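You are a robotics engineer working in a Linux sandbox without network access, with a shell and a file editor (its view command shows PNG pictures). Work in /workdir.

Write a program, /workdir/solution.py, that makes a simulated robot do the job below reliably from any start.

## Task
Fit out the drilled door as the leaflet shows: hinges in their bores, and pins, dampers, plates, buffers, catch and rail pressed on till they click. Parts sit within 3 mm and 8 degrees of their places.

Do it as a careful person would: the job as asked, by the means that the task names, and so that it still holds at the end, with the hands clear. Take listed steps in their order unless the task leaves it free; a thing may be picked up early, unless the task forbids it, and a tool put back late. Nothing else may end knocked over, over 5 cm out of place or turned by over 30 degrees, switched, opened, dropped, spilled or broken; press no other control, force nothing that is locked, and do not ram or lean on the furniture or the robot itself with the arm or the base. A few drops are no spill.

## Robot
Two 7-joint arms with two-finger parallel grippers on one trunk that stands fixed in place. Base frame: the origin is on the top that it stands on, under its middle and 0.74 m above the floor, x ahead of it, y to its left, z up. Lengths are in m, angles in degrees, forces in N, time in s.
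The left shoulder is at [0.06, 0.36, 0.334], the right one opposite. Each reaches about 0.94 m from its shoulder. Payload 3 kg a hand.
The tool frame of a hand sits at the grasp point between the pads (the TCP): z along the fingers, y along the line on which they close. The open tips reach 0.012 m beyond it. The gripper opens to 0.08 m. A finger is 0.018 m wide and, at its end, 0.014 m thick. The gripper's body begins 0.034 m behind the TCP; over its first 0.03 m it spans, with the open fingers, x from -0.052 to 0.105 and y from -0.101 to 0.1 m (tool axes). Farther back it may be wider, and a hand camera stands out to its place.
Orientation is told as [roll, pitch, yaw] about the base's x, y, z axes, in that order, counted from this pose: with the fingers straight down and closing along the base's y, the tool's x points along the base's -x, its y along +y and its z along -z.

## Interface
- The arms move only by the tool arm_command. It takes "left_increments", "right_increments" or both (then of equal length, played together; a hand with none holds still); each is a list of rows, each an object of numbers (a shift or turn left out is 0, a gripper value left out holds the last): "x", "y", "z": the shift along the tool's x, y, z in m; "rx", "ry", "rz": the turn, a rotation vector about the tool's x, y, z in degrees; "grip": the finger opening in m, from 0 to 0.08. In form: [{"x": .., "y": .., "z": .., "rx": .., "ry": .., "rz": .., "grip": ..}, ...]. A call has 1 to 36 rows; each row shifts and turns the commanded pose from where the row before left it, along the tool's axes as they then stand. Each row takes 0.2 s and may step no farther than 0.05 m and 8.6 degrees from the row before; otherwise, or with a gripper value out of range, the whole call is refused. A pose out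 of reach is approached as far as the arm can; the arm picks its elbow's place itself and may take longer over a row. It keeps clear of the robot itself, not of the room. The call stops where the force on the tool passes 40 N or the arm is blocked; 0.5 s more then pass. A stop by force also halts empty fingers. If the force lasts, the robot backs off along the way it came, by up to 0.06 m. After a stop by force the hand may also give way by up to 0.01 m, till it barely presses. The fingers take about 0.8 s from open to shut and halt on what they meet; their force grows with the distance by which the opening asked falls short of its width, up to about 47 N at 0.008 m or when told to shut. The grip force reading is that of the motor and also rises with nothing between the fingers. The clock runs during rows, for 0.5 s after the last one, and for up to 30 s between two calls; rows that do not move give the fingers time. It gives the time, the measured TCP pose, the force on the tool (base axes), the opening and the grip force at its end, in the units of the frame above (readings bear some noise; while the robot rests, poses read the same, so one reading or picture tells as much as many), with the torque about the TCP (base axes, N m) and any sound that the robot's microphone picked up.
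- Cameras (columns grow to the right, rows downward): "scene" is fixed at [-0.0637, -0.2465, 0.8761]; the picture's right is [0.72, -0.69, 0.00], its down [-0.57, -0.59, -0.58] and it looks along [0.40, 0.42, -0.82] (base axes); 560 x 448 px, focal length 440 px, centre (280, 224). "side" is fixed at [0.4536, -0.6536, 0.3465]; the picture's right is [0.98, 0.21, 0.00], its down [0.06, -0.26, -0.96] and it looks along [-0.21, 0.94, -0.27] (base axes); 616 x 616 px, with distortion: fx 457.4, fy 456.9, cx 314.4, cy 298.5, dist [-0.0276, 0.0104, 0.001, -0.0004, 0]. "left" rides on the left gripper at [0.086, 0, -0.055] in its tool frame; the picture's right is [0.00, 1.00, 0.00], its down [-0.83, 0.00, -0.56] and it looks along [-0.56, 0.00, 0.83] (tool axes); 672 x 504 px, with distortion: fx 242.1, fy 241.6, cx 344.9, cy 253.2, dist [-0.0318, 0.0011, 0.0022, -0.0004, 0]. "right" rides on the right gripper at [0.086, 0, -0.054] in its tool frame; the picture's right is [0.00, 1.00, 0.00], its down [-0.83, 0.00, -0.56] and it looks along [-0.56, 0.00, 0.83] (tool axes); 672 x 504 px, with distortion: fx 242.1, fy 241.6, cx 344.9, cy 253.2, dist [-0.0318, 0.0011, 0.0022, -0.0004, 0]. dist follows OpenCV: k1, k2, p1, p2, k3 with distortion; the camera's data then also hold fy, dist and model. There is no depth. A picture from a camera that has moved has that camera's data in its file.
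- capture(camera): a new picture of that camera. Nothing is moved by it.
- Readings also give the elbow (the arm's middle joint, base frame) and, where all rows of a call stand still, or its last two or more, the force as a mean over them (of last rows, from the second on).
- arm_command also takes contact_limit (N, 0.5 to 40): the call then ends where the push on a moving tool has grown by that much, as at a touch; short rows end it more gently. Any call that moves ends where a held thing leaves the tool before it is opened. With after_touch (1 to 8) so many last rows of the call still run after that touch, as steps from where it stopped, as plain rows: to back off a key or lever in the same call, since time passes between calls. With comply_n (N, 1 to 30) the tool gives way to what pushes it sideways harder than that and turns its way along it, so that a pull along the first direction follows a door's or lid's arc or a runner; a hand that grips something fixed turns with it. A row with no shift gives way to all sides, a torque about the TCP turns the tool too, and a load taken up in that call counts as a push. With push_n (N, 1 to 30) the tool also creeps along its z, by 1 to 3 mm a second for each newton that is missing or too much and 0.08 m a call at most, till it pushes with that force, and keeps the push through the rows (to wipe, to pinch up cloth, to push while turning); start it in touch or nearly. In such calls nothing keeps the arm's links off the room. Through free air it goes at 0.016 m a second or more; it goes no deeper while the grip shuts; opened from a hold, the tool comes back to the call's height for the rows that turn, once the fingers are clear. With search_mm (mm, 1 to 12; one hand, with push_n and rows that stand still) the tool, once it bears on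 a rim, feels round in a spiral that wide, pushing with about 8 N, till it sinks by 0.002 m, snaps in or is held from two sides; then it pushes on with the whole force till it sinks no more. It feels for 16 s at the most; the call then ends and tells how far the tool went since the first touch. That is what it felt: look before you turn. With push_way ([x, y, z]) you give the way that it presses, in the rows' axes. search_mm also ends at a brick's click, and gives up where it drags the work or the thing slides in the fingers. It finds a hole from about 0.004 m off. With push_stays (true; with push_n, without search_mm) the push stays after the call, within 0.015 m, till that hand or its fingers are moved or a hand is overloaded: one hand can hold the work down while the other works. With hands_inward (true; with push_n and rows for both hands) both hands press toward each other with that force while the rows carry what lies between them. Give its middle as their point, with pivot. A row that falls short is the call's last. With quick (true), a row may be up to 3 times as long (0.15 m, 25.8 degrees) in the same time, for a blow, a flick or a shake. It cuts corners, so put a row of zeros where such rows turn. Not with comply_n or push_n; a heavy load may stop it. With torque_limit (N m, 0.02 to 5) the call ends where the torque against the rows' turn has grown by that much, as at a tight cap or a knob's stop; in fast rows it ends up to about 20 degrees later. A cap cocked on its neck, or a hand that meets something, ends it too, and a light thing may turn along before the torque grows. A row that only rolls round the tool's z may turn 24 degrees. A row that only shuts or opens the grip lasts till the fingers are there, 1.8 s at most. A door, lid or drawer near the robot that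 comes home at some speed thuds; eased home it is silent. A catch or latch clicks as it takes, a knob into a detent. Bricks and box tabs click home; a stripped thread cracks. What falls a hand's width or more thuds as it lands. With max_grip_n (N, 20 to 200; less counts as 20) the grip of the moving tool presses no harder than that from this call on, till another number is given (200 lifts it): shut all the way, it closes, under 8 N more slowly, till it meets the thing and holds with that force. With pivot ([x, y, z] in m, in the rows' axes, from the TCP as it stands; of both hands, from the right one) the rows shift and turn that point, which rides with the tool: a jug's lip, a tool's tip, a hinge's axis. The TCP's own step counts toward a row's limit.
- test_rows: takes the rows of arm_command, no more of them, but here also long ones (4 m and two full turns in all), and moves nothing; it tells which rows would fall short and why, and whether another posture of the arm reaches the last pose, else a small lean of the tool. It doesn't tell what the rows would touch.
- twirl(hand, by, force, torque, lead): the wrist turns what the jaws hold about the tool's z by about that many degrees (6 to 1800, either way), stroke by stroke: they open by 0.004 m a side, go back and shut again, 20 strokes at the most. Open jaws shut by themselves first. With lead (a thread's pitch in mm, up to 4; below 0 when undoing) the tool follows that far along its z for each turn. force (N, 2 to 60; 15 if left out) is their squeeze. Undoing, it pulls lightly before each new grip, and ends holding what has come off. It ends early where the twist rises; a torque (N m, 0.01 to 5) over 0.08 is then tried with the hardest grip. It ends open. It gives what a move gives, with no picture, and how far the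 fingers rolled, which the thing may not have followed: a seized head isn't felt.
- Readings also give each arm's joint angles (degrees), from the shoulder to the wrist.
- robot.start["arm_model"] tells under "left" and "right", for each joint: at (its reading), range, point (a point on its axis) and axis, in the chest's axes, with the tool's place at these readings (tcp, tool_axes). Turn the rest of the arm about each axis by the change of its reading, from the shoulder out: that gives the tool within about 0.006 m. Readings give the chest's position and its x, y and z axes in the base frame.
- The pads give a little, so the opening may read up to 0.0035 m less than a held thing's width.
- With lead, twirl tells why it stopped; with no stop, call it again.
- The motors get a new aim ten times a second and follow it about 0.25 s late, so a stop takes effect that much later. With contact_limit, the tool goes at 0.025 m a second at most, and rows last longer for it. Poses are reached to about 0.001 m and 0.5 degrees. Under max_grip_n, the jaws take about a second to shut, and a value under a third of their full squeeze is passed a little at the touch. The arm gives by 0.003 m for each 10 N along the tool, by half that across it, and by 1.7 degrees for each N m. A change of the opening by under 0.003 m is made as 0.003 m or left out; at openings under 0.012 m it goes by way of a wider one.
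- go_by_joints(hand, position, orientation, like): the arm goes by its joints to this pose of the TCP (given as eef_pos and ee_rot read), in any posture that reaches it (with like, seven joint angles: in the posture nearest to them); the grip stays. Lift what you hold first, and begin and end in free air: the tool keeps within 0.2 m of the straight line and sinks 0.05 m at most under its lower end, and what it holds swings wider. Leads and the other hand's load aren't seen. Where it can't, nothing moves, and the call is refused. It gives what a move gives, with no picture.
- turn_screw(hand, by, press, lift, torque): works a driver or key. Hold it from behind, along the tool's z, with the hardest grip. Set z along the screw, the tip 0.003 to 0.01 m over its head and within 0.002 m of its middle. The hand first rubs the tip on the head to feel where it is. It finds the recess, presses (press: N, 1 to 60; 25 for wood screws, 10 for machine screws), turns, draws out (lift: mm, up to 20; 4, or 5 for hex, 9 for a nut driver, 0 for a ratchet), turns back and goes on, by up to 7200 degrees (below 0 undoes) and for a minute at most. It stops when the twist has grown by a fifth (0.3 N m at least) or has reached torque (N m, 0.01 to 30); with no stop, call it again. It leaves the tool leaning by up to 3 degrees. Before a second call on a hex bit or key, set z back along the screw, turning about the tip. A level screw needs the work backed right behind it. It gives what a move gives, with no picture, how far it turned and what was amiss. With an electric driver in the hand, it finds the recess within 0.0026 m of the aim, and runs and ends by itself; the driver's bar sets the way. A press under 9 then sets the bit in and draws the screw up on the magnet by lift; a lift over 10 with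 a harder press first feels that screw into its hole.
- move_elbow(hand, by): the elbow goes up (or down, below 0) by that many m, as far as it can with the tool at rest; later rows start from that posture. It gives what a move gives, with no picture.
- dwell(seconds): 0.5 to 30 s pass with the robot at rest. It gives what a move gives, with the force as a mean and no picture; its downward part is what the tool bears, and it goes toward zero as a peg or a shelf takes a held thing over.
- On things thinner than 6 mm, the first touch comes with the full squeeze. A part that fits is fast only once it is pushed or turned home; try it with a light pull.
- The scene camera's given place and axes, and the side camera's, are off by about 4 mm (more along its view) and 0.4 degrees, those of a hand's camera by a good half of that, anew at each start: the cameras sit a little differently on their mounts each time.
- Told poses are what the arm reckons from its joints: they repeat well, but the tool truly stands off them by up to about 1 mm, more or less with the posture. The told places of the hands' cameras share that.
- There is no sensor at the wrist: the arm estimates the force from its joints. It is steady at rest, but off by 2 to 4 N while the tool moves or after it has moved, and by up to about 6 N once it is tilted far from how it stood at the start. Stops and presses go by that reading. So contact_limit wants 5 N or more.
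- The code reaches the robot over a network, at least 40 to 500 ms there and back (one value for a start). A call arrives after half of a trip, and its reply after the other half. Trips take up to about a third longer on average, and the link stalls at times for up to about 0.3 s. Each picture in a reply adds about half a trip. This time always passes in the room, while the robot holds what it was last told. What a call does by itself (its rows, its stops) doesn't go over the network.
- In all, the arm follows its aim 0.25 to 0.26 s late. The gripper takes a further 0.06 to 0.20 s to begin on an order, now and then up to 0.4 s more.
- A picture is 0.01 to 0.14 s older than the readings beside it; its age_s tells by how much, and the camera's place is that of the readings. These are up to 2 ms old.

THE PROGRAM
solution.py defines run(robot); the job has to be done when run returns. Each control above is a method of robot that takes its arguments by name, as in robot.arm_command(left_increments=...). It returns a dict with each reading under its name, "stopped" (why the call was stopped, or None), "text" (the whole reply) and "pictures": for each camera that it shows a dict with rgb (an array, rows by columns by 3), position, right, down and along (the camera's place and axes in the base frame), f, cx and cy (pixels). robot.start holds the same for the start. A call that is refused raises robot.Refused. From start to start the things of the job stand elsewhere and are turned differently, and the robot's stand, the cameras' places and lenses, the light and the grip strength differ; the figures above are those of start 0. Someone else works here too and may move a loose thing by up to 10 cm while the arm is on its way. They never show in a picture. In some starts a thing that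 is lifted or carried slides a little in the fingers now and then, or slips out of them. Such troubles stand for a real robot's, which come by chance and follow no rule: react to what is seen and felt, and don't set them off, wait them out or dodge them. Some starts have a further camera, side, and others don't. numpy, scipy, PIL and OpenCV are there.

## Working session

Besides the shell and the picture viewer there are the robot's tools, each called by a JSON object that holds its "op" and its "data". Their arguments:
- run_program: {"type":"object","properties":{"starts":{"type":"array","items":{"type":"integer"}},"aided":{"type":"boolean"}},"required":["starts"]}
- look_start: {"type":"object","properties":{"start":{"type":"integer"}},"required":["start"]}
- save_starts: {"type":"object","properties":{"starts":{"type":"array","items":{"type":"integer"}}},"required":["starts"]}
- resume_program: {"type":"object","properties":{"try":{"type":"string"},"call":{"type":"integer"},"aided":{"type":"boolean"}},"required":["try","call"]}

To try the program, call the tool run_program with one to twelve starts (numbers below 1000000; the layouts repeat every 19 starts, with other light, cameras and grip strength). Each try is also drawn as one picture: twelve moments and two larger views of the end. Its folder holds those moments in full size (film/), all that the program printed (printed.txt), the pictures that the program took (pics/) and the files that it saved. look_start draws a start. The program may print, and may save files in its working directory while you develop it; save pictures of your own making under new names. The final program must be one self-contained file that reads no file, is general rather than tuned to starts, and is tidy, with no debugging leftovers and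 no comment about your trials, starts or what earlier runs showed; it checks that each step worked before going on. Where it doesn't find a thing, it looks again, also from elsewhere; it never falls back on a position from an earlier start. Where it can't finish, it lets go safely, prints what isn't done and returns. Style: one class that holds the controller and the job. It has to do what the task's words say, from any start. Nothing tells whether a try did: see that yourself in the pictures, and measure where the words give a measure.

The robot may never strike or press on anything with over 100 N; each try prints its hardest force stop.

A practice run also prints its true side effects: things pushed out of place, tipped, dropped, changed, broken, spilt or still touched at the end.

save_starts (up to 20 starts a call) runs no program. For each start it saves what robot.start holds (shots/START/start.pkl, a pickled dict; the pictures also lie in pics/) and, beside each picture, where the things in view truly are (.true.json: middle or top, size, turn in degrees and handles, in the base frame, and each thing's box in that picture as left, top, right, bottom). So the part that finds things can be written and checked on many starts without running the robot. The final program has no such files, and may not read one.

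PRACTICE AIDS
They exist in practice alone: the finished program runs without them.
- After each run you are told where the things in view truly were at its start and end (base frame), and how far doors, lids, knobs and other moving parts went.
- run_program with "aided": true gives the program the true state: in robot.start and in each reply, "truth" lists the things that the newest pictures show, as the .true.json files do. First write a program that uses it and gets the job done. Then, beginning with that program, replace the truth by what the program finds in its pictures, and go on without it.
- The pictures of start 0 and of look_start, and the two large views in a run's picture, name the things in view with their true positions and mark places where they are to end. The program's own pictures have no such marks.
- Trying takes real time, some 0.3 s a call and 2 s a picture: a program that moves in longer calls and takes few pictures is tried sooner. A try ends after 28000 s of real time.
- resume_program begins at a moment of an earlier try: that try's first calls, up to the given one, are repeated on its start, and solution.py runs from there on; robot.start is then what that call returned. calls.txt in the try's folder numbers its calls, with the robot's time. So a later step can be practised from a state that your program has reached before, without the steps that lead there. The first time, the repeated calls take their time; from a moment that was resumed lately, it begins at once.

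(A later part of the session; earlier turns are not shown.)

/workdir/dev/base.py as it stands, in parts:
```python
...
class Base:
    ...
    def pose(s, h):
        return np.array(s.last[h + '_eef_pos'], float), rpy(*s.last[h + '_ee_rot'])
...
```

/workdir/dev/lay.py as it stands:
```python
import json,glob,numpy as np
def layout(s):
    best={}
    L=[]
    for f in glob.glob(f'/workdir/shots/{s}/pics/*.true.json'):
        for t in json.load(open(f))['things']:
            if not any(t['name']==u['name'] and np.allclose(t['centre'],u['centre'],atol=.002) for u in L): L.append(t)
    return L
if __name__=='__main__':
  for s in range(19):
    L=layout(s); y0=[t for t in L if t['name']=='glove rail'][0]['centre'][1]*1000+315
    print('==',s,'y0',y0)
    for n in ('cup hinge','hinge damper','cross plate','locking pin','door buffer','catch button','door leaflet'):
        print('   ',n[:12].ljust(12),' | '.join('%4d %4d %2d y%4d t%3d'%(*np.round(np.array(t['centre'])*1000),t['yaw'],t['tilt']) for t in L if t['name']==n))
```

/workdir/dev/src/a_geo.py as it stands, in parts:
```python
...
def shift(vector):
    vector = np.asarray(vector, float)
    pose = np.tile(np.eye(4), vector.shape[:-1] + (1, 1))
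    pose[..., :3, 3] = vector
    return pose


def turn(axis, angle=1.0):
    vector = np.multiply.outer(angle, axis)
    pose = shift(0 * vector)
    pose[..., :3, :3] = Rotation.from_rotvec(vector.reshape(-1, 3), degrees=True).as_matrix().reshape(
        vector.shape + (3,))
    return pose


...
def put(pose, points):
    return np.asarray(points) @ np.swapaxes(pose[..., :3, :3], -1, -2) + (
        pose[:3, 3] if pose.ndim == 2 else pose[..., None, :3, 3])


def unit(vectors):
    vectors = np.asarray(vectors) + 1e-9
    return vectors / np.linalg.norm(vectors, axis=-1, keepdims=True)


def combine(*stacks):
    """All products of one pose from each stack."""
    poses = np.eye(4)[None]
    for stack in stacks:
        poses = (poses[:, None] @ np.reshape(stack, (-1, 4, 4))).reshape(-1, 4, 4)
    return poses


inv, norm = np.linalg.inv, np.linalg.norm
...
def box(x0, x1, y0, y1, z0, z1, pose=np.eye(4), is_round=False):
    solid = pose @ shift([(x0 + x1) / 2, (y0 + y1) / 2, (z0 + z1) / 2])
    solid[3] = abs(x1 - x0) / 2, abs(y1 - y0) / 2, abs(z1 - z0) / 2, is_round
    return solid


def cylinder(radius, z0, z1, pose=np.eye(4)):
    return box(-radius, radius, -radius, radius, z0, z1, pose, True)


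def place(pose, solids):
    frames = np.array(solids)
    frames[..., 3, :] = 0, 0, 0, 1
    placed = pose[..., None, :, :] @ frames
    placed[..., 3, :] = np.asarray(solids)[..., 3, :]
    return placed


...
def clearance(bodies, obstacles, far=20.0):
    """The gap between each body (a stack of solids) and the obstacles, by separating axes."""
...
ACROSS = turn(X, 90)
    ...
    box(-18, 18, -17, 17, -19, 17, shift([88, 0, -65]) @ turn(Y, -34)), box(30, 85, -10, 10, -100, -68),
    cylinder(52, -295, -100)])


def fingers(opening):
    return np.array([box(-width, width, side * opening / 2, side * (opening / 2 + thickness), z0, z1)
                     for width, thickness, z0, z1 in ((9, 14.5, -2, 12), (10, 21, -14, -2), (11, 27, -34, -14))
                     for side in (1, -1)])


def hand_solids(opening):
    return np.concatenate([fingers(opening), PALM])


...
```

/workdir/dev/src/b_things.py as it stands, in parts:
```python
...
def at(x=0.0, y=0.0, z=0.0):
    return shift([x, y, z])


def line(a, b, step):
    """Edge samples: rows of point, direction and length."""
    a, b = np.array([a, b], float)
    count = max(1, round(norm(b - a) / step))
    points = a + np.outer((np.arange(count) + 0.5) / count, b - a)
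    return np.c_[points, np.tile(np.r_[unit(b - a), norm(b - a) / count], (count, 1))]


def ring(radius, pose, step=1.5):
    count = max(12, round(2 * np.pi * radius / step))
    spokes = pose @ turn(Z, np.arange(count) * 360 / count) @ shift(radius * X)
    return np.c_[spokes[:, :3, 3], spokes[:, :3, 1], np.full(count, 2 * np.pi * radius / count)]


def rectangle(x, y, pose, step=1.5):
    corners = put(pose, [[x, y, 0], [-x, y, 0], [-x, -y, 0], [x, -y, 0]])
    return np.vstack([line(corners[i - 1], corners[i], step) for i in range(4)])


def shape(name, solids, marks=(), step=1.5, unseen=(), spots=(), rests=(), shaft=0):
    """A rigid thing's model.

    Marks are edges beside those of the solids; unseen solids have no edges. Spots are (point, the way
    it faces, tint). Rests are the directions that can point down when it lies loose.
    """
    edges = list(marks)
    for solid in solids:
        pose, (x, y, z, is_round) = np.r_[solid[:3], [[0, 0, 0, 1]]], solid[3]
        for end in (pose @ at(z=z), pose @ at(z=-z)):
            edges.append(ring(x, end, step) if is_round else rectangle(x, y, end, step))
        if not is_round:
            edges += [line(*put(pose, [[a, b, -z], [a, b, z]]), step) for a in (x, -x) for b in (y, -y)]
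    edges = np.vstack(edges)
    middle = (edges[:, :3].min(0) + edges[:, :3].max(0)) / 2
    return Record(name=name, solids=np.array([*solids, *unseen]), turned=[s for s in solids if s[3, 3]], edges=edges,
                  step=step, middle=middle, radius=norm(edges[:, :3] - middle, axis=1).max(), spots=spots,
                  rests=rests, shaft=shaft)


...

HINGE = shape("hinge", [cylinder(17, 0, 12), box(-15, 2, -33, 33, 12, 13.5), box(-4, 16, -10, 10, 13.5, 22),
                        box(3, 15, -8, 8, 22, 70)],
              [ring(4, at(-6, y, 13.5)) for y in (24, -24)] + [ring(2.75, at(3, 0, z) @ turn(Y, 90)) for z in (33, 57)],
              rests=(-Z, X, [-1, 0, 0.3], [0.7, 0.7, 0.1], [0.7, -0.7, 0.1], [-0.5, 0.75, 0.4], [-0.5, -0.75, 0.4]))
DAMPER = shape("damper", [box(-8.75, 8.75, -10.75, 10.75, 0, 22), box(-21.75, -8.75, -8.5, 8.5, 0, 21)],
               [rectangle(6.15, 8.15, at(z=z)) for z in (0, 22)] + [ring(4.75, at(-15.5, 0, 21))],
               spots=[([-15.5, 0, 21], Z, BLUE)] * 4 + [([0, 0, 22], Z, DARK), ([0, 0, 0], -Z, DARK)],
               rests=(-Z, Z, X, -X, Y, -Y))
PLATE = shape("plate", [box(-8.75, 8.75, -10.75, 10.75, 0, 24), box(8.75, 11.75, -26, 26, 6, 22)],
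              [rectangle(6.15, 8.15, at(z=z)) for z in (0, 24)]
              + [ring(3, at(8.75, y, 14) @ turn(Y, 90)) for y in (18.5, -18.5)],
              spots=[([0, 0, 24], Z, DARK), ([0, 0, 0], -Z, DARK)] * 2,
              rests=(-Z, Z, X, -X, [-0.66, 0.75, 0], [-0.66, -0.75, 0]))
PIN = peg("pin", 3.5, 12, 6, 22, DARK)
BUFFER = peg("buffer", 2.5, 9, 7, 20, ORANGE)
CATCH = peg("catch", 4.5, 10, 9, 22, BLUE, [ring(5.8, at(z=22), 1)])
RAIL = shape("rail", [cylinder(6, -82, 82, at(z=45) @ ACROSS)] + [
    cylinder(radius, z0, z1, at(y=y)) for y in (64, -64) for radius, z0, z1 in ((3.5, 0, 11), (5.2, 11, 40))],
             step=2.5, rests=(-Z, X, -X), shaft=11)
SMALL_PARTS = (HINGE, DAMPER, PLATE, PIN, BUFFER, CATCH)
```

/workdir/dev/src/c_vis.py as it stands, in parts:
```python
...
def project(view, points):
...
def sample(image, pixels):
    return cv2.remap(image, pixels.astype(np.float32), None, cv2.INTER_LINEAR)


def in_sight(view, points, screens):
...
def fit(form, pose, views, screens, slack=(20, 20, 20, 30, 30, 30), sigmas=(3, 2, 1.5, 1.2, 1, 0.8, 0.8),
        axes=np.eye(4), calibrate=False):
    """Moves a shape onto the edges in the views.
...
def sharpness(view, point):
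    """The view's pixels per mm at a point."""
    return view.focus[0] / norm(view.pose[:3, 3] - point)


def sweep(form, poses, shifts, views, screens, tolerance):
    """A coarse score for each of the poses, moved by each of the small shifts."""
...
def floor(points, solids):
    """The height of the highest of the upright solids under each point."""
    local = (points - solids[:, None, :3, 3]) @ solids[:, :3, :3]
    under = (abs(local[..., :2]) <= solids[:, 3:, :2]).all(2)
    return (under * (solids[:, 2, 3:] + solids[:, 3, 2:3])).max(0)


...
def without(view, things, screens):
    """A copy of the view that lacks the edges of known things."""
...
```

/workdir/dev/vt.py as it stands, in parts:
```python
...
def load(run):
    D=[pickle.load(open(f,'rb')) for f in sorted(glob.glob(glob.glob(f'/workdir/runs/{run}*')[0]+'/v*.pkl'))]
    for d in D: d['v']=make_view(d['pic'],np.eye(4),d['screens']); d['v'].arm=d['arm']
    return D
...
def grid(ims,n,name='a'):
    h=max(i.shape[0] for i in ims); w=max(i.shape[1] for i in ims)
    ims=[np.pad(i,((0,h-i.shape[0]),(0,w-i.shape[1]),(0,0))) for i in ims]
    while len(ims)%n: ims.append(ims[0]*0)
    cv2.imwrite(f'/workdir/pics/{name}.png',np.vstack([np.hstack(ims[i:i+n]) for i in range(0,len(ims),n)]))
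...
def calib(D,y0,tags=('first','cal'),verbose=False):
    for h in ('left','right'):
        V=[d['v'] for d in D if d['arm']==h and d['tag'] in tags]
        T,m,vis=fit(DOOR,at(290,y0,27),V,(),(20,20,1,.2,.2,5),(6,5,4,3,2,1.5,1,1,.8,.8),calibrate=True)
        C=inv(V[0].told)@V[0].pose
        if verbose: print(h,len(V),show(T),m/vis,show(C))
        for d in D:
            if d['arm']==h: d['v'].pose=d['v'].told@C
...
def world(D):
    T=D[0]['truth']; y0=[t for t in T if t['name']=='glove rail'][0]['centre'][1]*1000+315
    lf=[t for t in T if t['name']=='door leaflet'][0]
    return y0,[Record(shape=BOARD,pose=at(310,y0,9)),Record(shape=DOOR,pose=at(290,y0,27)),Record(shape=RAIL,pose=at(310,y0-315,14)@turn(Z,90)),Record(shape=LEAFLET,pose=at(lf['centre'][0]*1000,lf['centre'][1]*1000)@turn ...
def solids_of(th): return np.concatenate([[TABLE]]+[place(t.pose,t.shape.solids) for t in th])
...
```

```bash
cd /workdir/dev; cat > s1.py <<'E'
from vt import *
D=load('008'); y0,W=world(D); calib(D,y0); scr=solids_of(W)
S=[d for d in D if d['tag'] in('survey','first')]
ims=[]
for i in (0,1,3,8,9,10):
    v=without(S[i]['v'],W,scr)
    e=np.sqrt(norm(v.tensor,axis=2))
    print(v.noise)
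    a=S[i]['v'].rgb[...,::-1].astype('u1')
    b=cv2.cvtColor(np.clip(e/0.08*255,0,255).astype('u1'),8)
    ims+=[a[:430],b[:430]]
grid([cv2.resize(i,None,fx=.72,fy=.72,interpolation=cv2.INTER_AREA) for i in ims],4)
E
python s1.py
```

```text
0.005852926
0.0054641846
0.004768876
0.005724289
0.0048339255
0.006091445
```

View /workdir/pics/a.png

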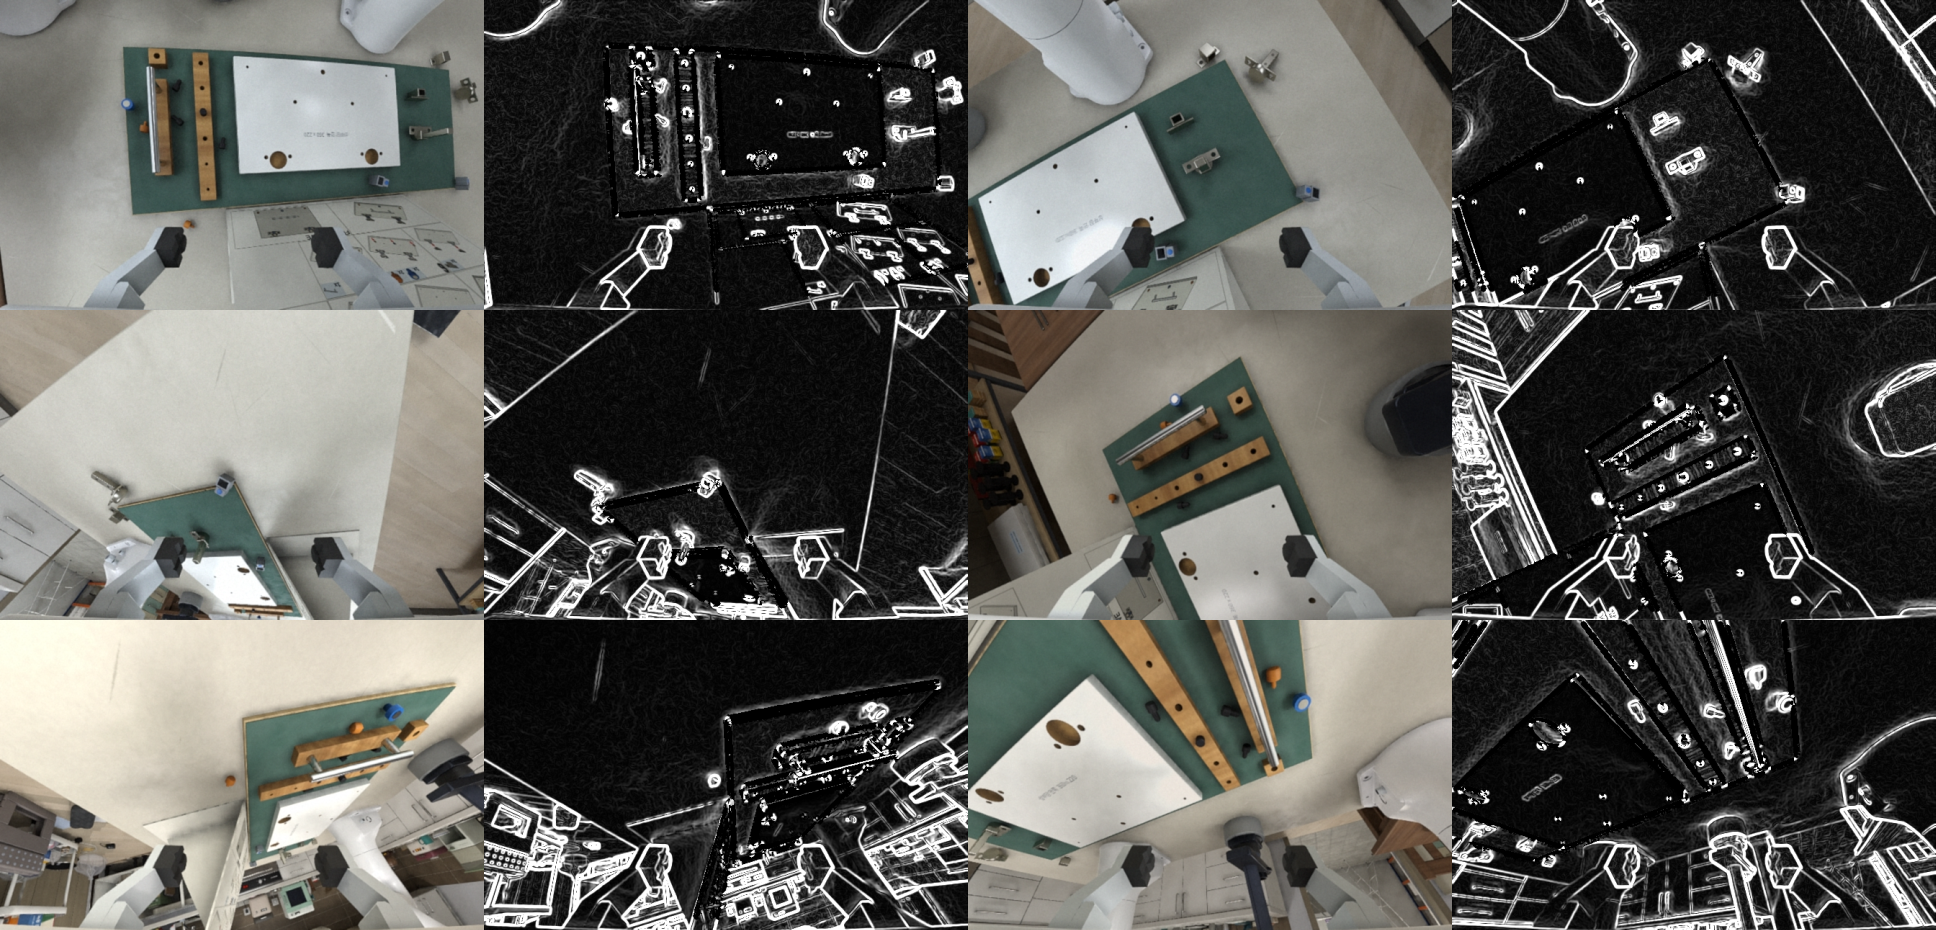

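```bash
cd /workdir/dev; cat > s2.py <<'E'
from vt import *
D=load(sys.argv[1]); y0,W=world(D); calib(D,y0); scr=solids_of(W); sup=solids_of(W[:2])
S=[without(d['v'],W,scr) for d in D if d['tag'] in('survey','first','cal')]
t0=time.time()
g=np.stack(np.meshgrid(np.arange(20,660,3.),y0+np.arange(-570,600,3.),[0.],indexing='ij'),-1)[:,:,0]
P=g.reshape(-1,3); P[:,2]=floor(P,sup)+7
tot=0; wt=0
for v in S:
    vis=in_sight(v,P,scr).reshape(g.shape[:2]).astype('f4')
    e=norm(v.tensor,axis=2); px=project(v,g)
    cue=sample(np.dstack([v.tints,e/(e+.045**2)]),px)
    w=vis*(v.focus[0]/norm(g-v.pose[:3,3],axis=2))**2*(unit(v.pose[:3,3]-g)[...,2])**2
    cue=cv2.GaussianBlur(cue,(0,0),1.2)
    tot=tot+w[...,None]*np.sqrt(cue); wt=wt+w
M=(tot/(wt[...,None]+.05))**2
print(time.time()-t0)
ims=[cv2.resize(cv2.cvtColor((np.clip(m,0,1)*255).astype('u1'),8),None,fx=2,fy=2) for m in (*np.moveaxis(M,2,0),wt/5)]
grid(ims,2)
E
python s2.py 008
```

```text
12.51430368423462
```

View /workdir/pics/a.png

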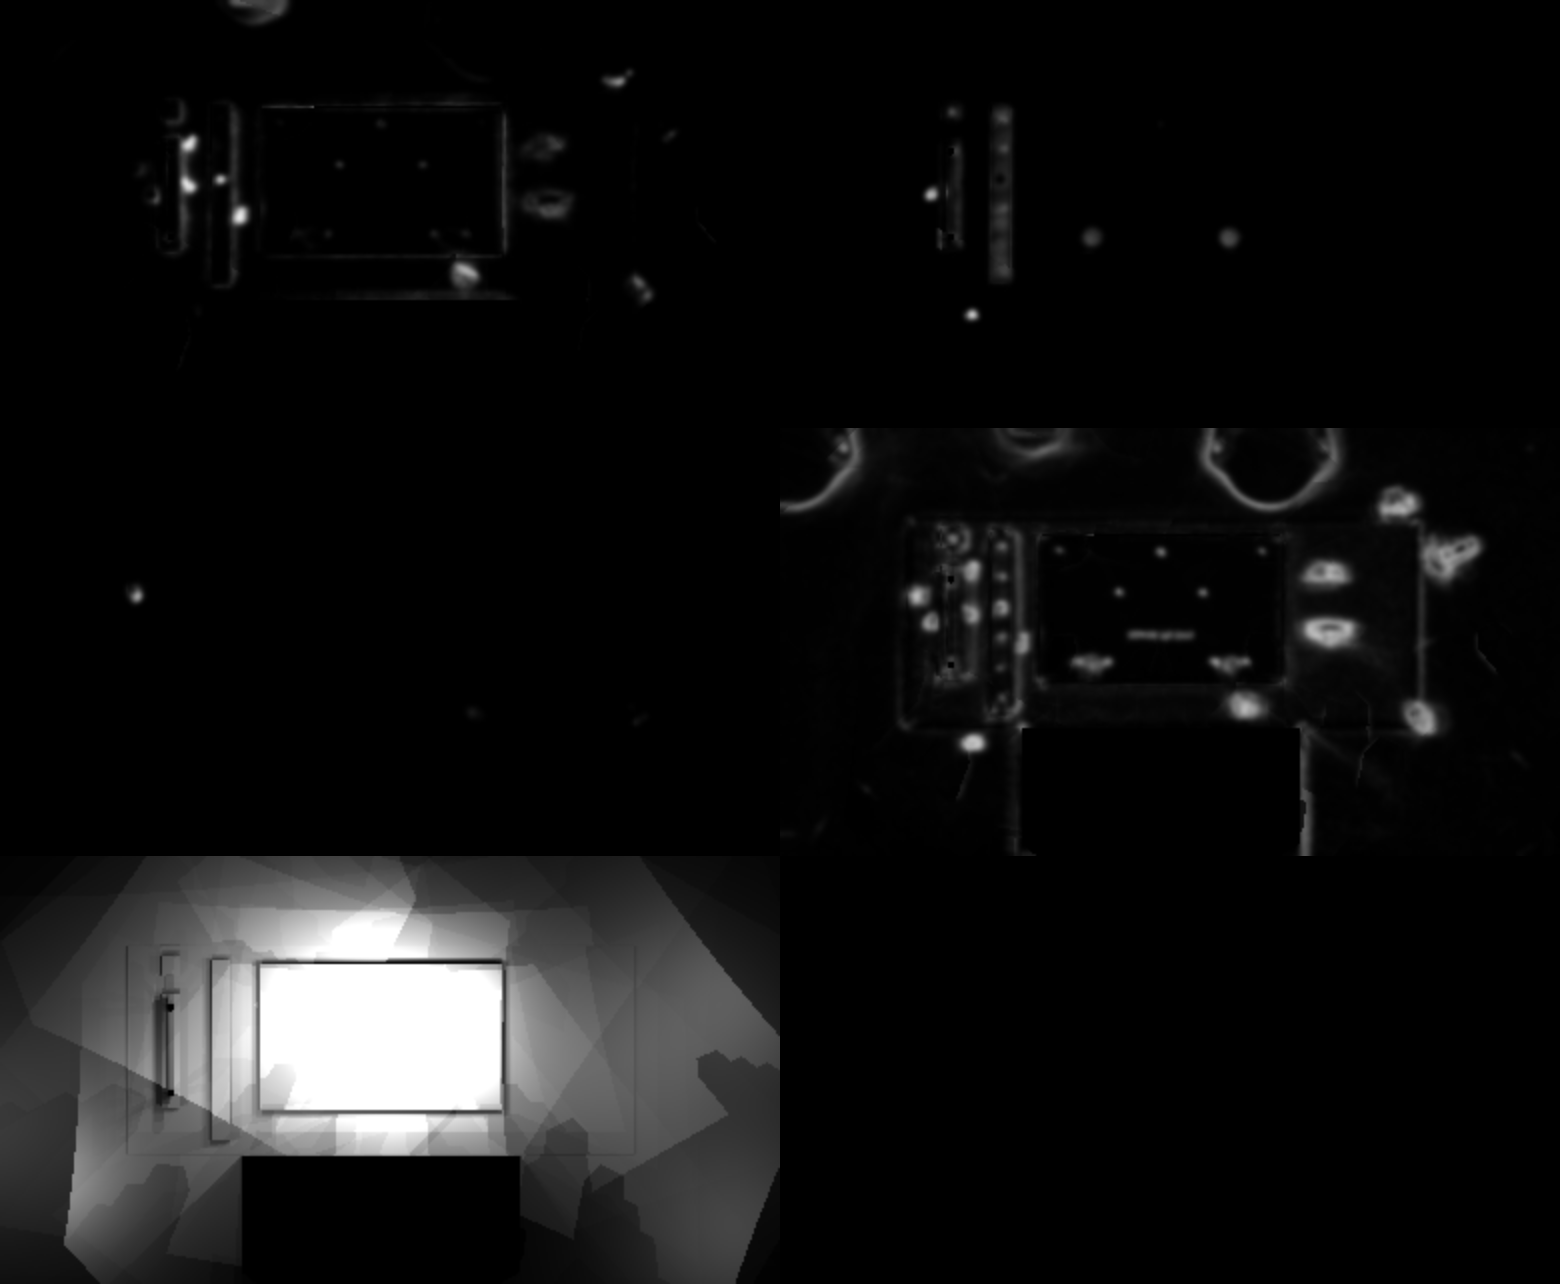

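```bash
cd /workdir/dev; python - <<'E'
from lay import *
import pickle
for s in range(19):
    L=layout(s); y0=[t for t in L if t['name']=='glove rail'][0]['centre'][1]*1000+315
    st=pickle.load(open(f'/workdir/shots/{s}/start.pkl','rb'))
    print(s,round(y0),np.round(np.array(st['left_eef_pos'])*1000),np.round(np.array(st['right_eef_pos'])*1000),st['left_ee_rot'],st['right_ee_rot'],st['chest position'],[(t['name'],np.round(np.array(t['centre'])*1000).astype(int).tolist(),t['foot_top_z']) for t in L if t['name'] not in('cup hinge','hinge damper','cross plate','locking pin','door buffer','catch button','door leaflet','glove rail','green kit board')])
print(L[0]); print(st['arm_model']['left'])
E
```

```text
0 195 [410. 521. 294.] [643.  34. 263.] [0.0, 0.0, 0.0] [0.0, 0.0, 0.0] [0.0003, 0.0001, 0.3339] []
1 195 [408. 457. 359.] [520.   2. 278.] [0.0, 0.0, -0.1] [0.0, 0.0, 0.0] [-0.0001, -0.0001, 0.3339] []
2 -5 [641. 127. 331.] [ 580. -285.  291.] [0.0, 0.0, -0.1] [0.0, 0.0, 0.0] [0.0001, 0.0001, 0.334] []
3 -105 [681.  43. 304.] [ 432. -514.  329.] [0.0, 0.0, 0.0] [0.0, 0.0, 0.0] [0.0, 0.0003, 0.334] []
4 45 [611. 188. 313.] [ 489. -262.  257.] [0.0, -0.1, 0.0] [0.0, 0.0, 0.0] [-0.0001, -0.0001, 0.3341] []
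5 195 [448. 501. 310.] [607.  34. 319.] [0.0, 0.1, 0.0] [0.0, -0.1, 0.1] [0.0, -0.0001, 0.334] []
6 95 [516. 376. 276.] [ 570. -182.  328.] [0.0, 0.0, 0.0] [0.1, -0.1, -0.1] [-0.0001, -0.0, 0.334] [('drilled door', [290, 95, 18], [0.009, 0.027])]
7 45 [643. 202. 265.] [ 586. -253.  336.] [-0.1, 0.1, 0.1] [0.0, 0.1, -0.1] [0.0, -0.0, 0.3341] []
8 95 [528. 348. 308.] [ 637. -152.  326.] [0.0, 0.1, 0.0] [0.0, 0.0, 0.0] [-0.0001, -0.0, 0.3339] []
9 195 [469. 481. 311.] [534.  92. 310.] [0.0, 0.0, 0.0] [0.0, 0.0, 0.0] [0.0, -0.0001, 0.334] []
10 95 [442. 344. 347.] [680. -26. 270.] [0.0, 0.0, 0.0] [0.0, 0.0, 0.0] [-0.0001, 0.0, 0.3341] [('drilled door', [290, 95, 18], [0.009, 0.027])]
11 195 [425. 507. 359.] [546.  25. 320.] [0.0, 0.0, 0.0] [0.0, 0.0, 0.0] [-0.0, 0.0001, 0.334] []
12 95 [555. 325. 292.] [548. -56. 253.] [0.1, 0.0, -0.1] [0.0, 0.0, 0.1] [0.0, 0.0, 0.3341] []
13 195 [408. 538. 358.] [576.  24. 345.] [-0.1, 0.1, 0.0] [-0.2, 0.0, -0.1] [-0.0001, -0.0001, 0.334] []
14 95 [568. 358. 258.] [554. -77. 267.] [0.0, 0.0, 0.0] [0.0, 0.0, 0.1] [0.0001, 0.0001, 0.334] []
15 95 [543. 377. 273.] [ 544. -133.  296.] [0.0, -0.1, 0.0] [0.0, 0.0, 0.0] [-0.0001, 0.0, 0.334] []
16 95 [488. 380. 337.] [683. -68. 284.] [0.0, 0.1, 0.0] [0.0, 0.0, 0.0] [-0.0001, -0.0003, 0.3341] []
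17 95 [585. 291. 356.] [ 545. -180.  250.] [0.1, 0.0, 0.0] [-0.1, 0.0, 0.0] [0.0, 0.0001, 0.3338] []
18 95 [576. 375. 302.] [ 674. -127.  276.] [0.0, 0.0, 0.0] [0.1, 0.0, 0.0] [-0.0001, -0.0001, 0.334] []
{'name': 'cup hinge', 'centre': [0.511, 0.43, 0.035], 'size': [0.066, 0.034, 0.07], 'yaw': 27.0, 'tilt': 0, 'foot_top_z': [0.0, 0.07], 'box': [92, 357, 142, 408]}
{'at': [-1.4, -3.38, -0.24, 127.31, -0.03, 56.09, -1.63], 'range': [[-164.0, 164.0], [-99.0, 99.0], [-164.0, 164.0], [6.0, 174.0], [-164.0, 164.0], [-33.0, 179.0], [-209.0, 119.0]], 'point': [[0.06, 0.36, 0.0], [0.06, 0.36, 0.0], [0.0414, 0.3595, 0.3155], [0.1237, 0.3619, 0.3203], [0.4882, 0.3723, 0.1745], [0.4882, 0.3723, 0.1745], [0.5762, 0.3748, 0.0675]], 'axis': [[0.0, 0.0, -1.0], [-0.0244, 0.9997, 0.0], [0.0589, 0.0014, -0.9983], [-0.0286, 0.9996, -0.0002], [-0.8294, -0.0236, 0.5581], [-0.0284, 0.9996, 0.0001], [0.0002, -0.0001, 1.0]], 'slides': [False, False, False, False, False, False, False], 'tcp': [0.5761, 0.3748, -0.0325], 'tool_axes': [[-1.0, 0.0001, 0.0002], [0.0001, 1.0, 0.0001], [-0.0002, 0.0001, -1.0]]}
```

```bash
cd /workdir/dev/src; python - <<'E'
s=open('b_things.py').read()
a=s.index('def shape(')
s=s[:a]+'''def shape(name, solids, marks=(), step=1.5, unseen=(), spots=(), rests=(), shaft=0, pinches=(), turns=1, travel=0):
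    """A rigid thing's model.

    Marks are edges beside those of the solids; unseen solids have no edges. Spots are (point, the way
    it faces, tint). Rests are the directions that can point down when it lies loose. It looks the same
    in so many turns about its z, and goes home by travel from where it first meets its seat.
    """
    edges = list(marks)
    for solid in solids:
        pose, (x, y, z, is_round) = np.r_[solid[:3], [[0, 0, 0, 1]]], solid[3]
        for end in (pose @ at(z=z), pose @ at(z=-z)):
            edges.append(ring(x, end, step) if is_round else rectangle(x, y, end, step))
        if not is_round:
            edges += [line(*put(pose, [[a, b, -z], [a, b, z]]), step) for a in (x, -x) for b in (y, -y)]
    edges = np.vstack(edges)
    middle = (edges[:, :3].min(0) + edges[:, :3].max(0)) / 2
    every_solid = np.array([*solids, *unseen])
    return Record(name=name, solids=every_solid, turned=[s for s in solids if s[3, 3]], edges=edges, step=step,
                  middle=middle, radius=norm(edges[:, :3] - middle, axis=1).max(), spots=spots, rests=rests,
                  shaft=shaft, travel=travel or shaft, symmetry=turn(Z, np.arange(turns) * 360 / turns),
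                  grasps=np.concatenate([grasps(every_solid, *pinch) for pinch in pinches]) if pinches else None)


GRASP = np.dtype([("pose", float, (4, 4)), ("width", float), ("use", int), ("cost", float)])
MOVING, PASSING, FITTING = range(3)
ON_X, ON_Z = turn(Z, 90), turn(X, 90)


def grasps(solids, pinch, width, use, cost=0.0):
    """The ways to close the fingers on a point along the y of the pinch, and what they are good for."""
    on_pad = np.array([[x, 0, z] for x in (0, 5.5, -5.5) for z in (7.5, 3)])
    found = np.zeros(48 * len(on_pad), GRASP)
    found["pose"] = combine(pinch, turn(Z, [0, 180]), turn(Y, np.arange(0, 360, 15)), shift(-on_pad))
    found["width"], found["use"] = width, use
    found["cost"] = cost + np.tile(0.08 * abs(on_pad[:, 0]) + 0.08 * on_pad[:, 2], 48)
    way_in = place(at(z=-12), hand_solids(width + SPREAD))
    return found[clearance(place(found["pose"], np.concatenate([hand_solids(width + 4), way_in])), solids, 2.0) > 1.4]


DARK, ORANGE, BLUE = range(3)


def peg(name, shaft_radius, shaft, head_radius, length, tint, marks=()):
    slant = np.radians([22.5, 45, 67.5, 90])
    ends = np.array([[head_radius, length], [head_radius, shaft], [shaft_radius, 1.5]])
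    reach = np.c_[np.cos(slant), np.sin(slant)]
    high, low = (reach @ ends.T).max(1), (reach * [-1, 1] @ ends.T).min(1) - 1.5
    askew = [(at(z=0.6 * length) @ turn(X, np.degrees(angle)) @ at(y=(a + b) / 2 - 0.6 * length * np.sin(angle)),
              a - b, MOVING, 1 + np.sin(2 * angle)) for angle, a, b in zip(slant, high, low)]
    return shape(name, [cylinder(shaft_radius, 2.5, shaft), cylinder(head_radius, shaft, length)], marks, step=1.0,
                 unseen=[cylinder(shaft_radius / 2, 0, 2.5)], rests=(-Z, Z, X), shaft=shaft, turns=24,
                 spots=[([0, 0, z], 0 * Z, tint) for z in (4, shaft, shaft + 3)],
                 pinches=[(at(z=length - 3.5), 2 * head_radius, FITTING), (at(z=shaft - 5), 2 * shaft_radius, PASSING),
                          (at(z=length - 7), 2 * head_radius, MOVING), *askew])


'''+s[s.index('TABLE = '):s.index('HINGE = ')]+'''HINGE = shape(
    "hinge", [cylinder(17, 0, 12), box(-15, 2, -33, 33, 12, 13.5), box(-4, 16, -10, 10, 13.5, 22),
              box(3, 15, -8, 8, 22, 70)],
    [ring(4, at(-6, y, 13.5)) for y in (24, -24)] + [ring(2.75, at(3, 0, z) @ turn(Y, 90)) for z in (33, 57)],
    rests=(-Z, [1, 0, 0.035], [-1, 0, 0.3], [0.7, 0.7, 0.1], [0.7, -0.7, 0.1], [-0.5, 0.75, 0.4], [-0.5, -0.75, 0.4]),
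    pinches=[(at(9, 0, 60), 16, FITTING), (at(9, 0, 60) @ ON_X, 12, FITTING, 0.5), (at(9, 0, 34), 16, PASSING),
             (at(9, 0, 34) @ ON_X, 12, PASSING), (at(0, 0, 6), 34, PASSING, 1)], travel=12)
DAMPER = shape(
    "damper", [box(-8.75, 8.75, -10.75, 10.75, 0, 22), box(-21.75, -8.75, -8.5, 8.5, 0, 21)],
    [rectangle(6.15, 8.15, at(z=z)) for z in (0, 22)] + [ring(4.75, at(-15.5, 0, 21))],
    spots=[([-15.5, 0, 21], Z, BLUE)] * 4 + [([0, 0, 22], Z, DARK), ([0, 0, 0], -Z, DARK)],
    rests=(-Z, Z, X, -X, Y, -Y), travel=48,
    pinches=[(at(0, 0, 16), 21.5, FITTING), (at(-6.5, 0, 17) @ ON_X, 30.5, FITTING, 1), (at(0, 0, 4.5), 21.5, PASSING),
             (at(-15, 0, 10.5), 17, PASSING), (at(-6.5, 0, 4.5) @ ON_X, 30.5, PASSING), (at(-5, 0, 11) @ ON_Z, 22, PASSING)])
PLATE = shape(
    "plate", [box(-8.75, 8.75, -10.75, 10.75, 0, 24), box(8.75, 11.75, -26, 26, 6, 22)],
    [rectangle(6.15, 8.15, at(z=z)) for z in (0, 24)] + [ring(3, at(8.75, y, 14) @ turn(Y, 90)) for y in (18.5, -18.5)],
    spots=[([0, 0, 24], Z, DARK), ([0, 0, 0], -Z, DARK)] * 2,
    rests=(-Z, Z, X, -X, [-0.66, 0.75, 0], [-0.66, -0.75, 0]), travel=26,
    pinches=[(at(-2.5, 0, 18.5), 21.5, FITTING), (at(1.5, 0, 17) @ ON_X, 20.5, FITTING), (at(-2.5, 0, 4.5), 21.5, PASSING),
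             (at(-2.5, 0, 12) @ ON_Z, 24, PASSING)] + [(at(10.25, y, 14) @ ON_X, 3, PASSING, 1) for y in (20, -20)])
PIN = peg("pin", 3.5, 12, 6, 22, DARK)
BUFFER = peg("buffer", 2.5, 9, 7, 20, ORANGE)
CATCH = peg("catch", 4.5, 10, 9, 22, BLUE, [ring(5.8, at(z=22), 1)])
RAIL = shape(
    "rail", [cylinder(6, -82, 82, at(z=45) @ ACROSS)] + [
        cylinder(radius, z0, z1, at(y=y)) for y in (64, -64) for radius, z0, z1 in ((3.5, 0, 11), (5.2, 11, 40))],
    step=2.5, rests=(-Z, X, -X), shaft=11, turns=2,
    pinches=[(at(z=45) @ ON_X, 12, FITTING), (at(0, 64, 26) @ ON_X, 10.4, PASSING), (at(0, 64, 26), 10.4, PASSING)])
SMALL_PARTS = (HINGE, DAMPER, PLATE, PIN, BUFFER, CATCH)

CUPS = [at(87.5, y, -12) for y in (105, -105)]
STEPS = [
    [(HINGE, cup) for cup in CUPS],
    [(PIN, cup @ at(-6, y, 1.5)) for cup in CUPS for y in (24, -24)],
    [(DAMPER, cup @ at(9, 0, 22)) for cup in CUPS],
    [(PLATE, cup @ at(9, 0, 44)) for cup in CUPS],
    [(BUFFER, at(-90, 155, -9)), (BUFFER, at(-90, -155, -9)), (CATCH, at(-88, 0, -10))],
    [(RAIL, at(-25, 0, -11))]]
'''
open('b_things.py','w').write(s)
s=open('a_geo.py').read()
s=s.replace('''

def fingers(opening):''','''SPREAD = 7


def fingers(opening):''').replace("cylinder(52, -295, -100)])SPREAD","cylinder(52, -295, -100)])\nSPREAD")
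open('a_geo.py','w').write(s)
E
grep -n -B3 -A3 SPREAD a_geo.py; cd ..; time python -c "
from devkit import *
from b_things import *
for f in SMALL_PARTS+(RAIL,): print(f.name,len(f.grasps),np.bincount(f.grasps['use']),np.unique(f.grasps['width'].round(1),return_counts=True))
"
```

```text
136-    box(-21, 21, -104, 104, -60, -32), box(-34, 34, -106, 106, -140, -56), box(-55, -20, -23, 23, -83, -36),
137-    box(-18, 18, -17, 17, -19, 17, shift([88, 0, -65]) @ turn(Y, -34)), box(30, 85, -10, 10, -100, -68),
138-    cylinder(52, -295, -100)])
139:SPREAD = 7
140-
141-
142-def fingers(opening):
hinge 574 [  0 198 376] (array([12., 16., 34.]), array([258, 292,  24]))
damper 1458 [  0 882 576] (array([17. , 21.5, 22. , 30.5]), array([ 18, 576, 288, 576]))
plate 902 [  0 520 382] (array([ 3. , 20.5, 21.5, 24. ]), array([104, 288, 222, 288]))
pin 1732 [1440    4  288] (array([ 7. , 12. , 18.1, 22. , 22.7, 24.1]), array([  4, 576, 288, 288, 288, 288]))
buffer 1732 [1440    4  288] (array([ 5. , 14. , 18.6, 20. , 21.3, 22.2]), array([  4, 576, 288, 288, 288, 288]))
catch 1732 [1440    4  288] (array([ 9. , 18. , 22. , 22.7, 25.5, 25.6]), array([  4, 576, 288, 288, 288, 288]))
rail 344 [  0 258  86] (array([10.4, 12. ]), array([258,  86]))
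real	0m1.703s
user	0m1.161s
sys	0m0.192s
```

```bash
cd /workdir/dev/src; python - <<'E'
s=open('b_things.py').read()
s=s.replace('''                          (at(z=length - 7), 2 * head_radius, MOVING), *askew])''','''                          (at(z=shaft - 6.3), 2 * shaft_radius, PASSING, 0.4),
                          (at(z=length - 7), 2 * head_radius, MOVING), *askew])''')
open('b_things.py','w').write(s)
s=open('c_vis.py').read()
if 'def locate' not in s:
    s+='''

def grid(half_x, half_y, step):
    """A table of level points about the origin."""
    x, y = (step * np.arange(-(half // step), half // step + 1) for half in (half_x, half_y))
    return np.stack(np.meshgrid(x, y, [0.0], indexing="ij"), -1)[:, :, 0]


def locate(form, guess, reach, views, screens):
    """The pose of a large shape that stands within reach of a guess, and the share of its edges that match."""
    poses = combine(shift(grid(*reach, 24)), guess, turn(Z, np.arange(-12, 13, 3)))
    shifts = grid(8, 8, 8).reshape(-1, 3)
    scores = sweep(form, poses, shifts, views, screens, 9)
    fits = [fit(form, shift(shifts[scores[i].argmax()]) @ poses[i], views, screens, (20, 20, 0.001, 0.001, 0.001, 5),
                (5, 5, 4, 3, 2.5, 2, 1.5, 1.5)) for i in np.argsort(-scores.max(1))[:5]]
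    pose, matched, visible = max(fits, key=lambda result: result[1])
    return pose, matched / (visible + 100)


def prominence(points, views, screens):
    """How much each point of a table of points 3 mm apart stands out in all views, by edges or by tint."""
    total, weights = 0, 0.05
    for view in views:
        energy, way = norm(view.tensor, axis=2), view.pose[:3, 3] - points
        cues = sample(np.dstack([view.tints, energy / (energy + 0.045 ** 2)]), project(view, points))
        weight = (in_sight(view, points.reshape(-1, 3), screens).reshape(way.shape[:2])
                  * (view.focus[0] * way[..., 2] / (way ** 2).sum(2)) ** 2)[..., None]
        total, weights = total + weight * np.sqrt(cv2.GaussianBlur(cues, (0, 0), 1.2)), weights + weight
    cues = (total / weights) ** 2
    return cv2.GaussianBlur(cues[..., 3], (0, 0), 2.2) + 0.5 * cv2.GaussianBlur(cues[..., :3], (0, 0), 0.8).max(2)


def clearest(views, point, screens, count):
    """Those of the views that show a point and what is round it best."""
    around = point + grid(8, 8, 8).reshape(-1, 3)
    worth = np.array([in_sight(view, around, screens).mean() * sharpness(view, point)
                      * unit(view.pose[:3, 3] - point)[2] for view in views])
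    return [views[i] for i in np.argsort(-worth)[:count] if worth[i] > 0.4 * worth.max()]


def settled(form, pose, supports):
    """The pose, made to lie flat on its support if it nearly does."""
    for down in form.rests:
        lean = np.cross(pose[:3, :3] @ unit(down), -Z)
        if pose[2, :3] @ unit(down) < -0.995:
            pivot = put(pose, form.middle)
            return shift(pivot) @ turn(np.degrees(lean)) @ shift(-pivot) @ pose
    return pose
'''
open('c_vis.py','w').write(s)
E
sed -n 1,5p c_vis.py; tail -5 c_vis.py
```

```text
from b_things import *


# ---------------------------------------------------------------- seeing

        lean = np.cross(pose[:3, :3] @ unit(down), -Z)
        if pose[2, :3] @ unit(down) < -0.995:
            pivot = put(pose, form.middle)
            return shift(pivot) @ turn(np.degrees(lean)) @ shift(-pivot) @ pose
    return pose
```

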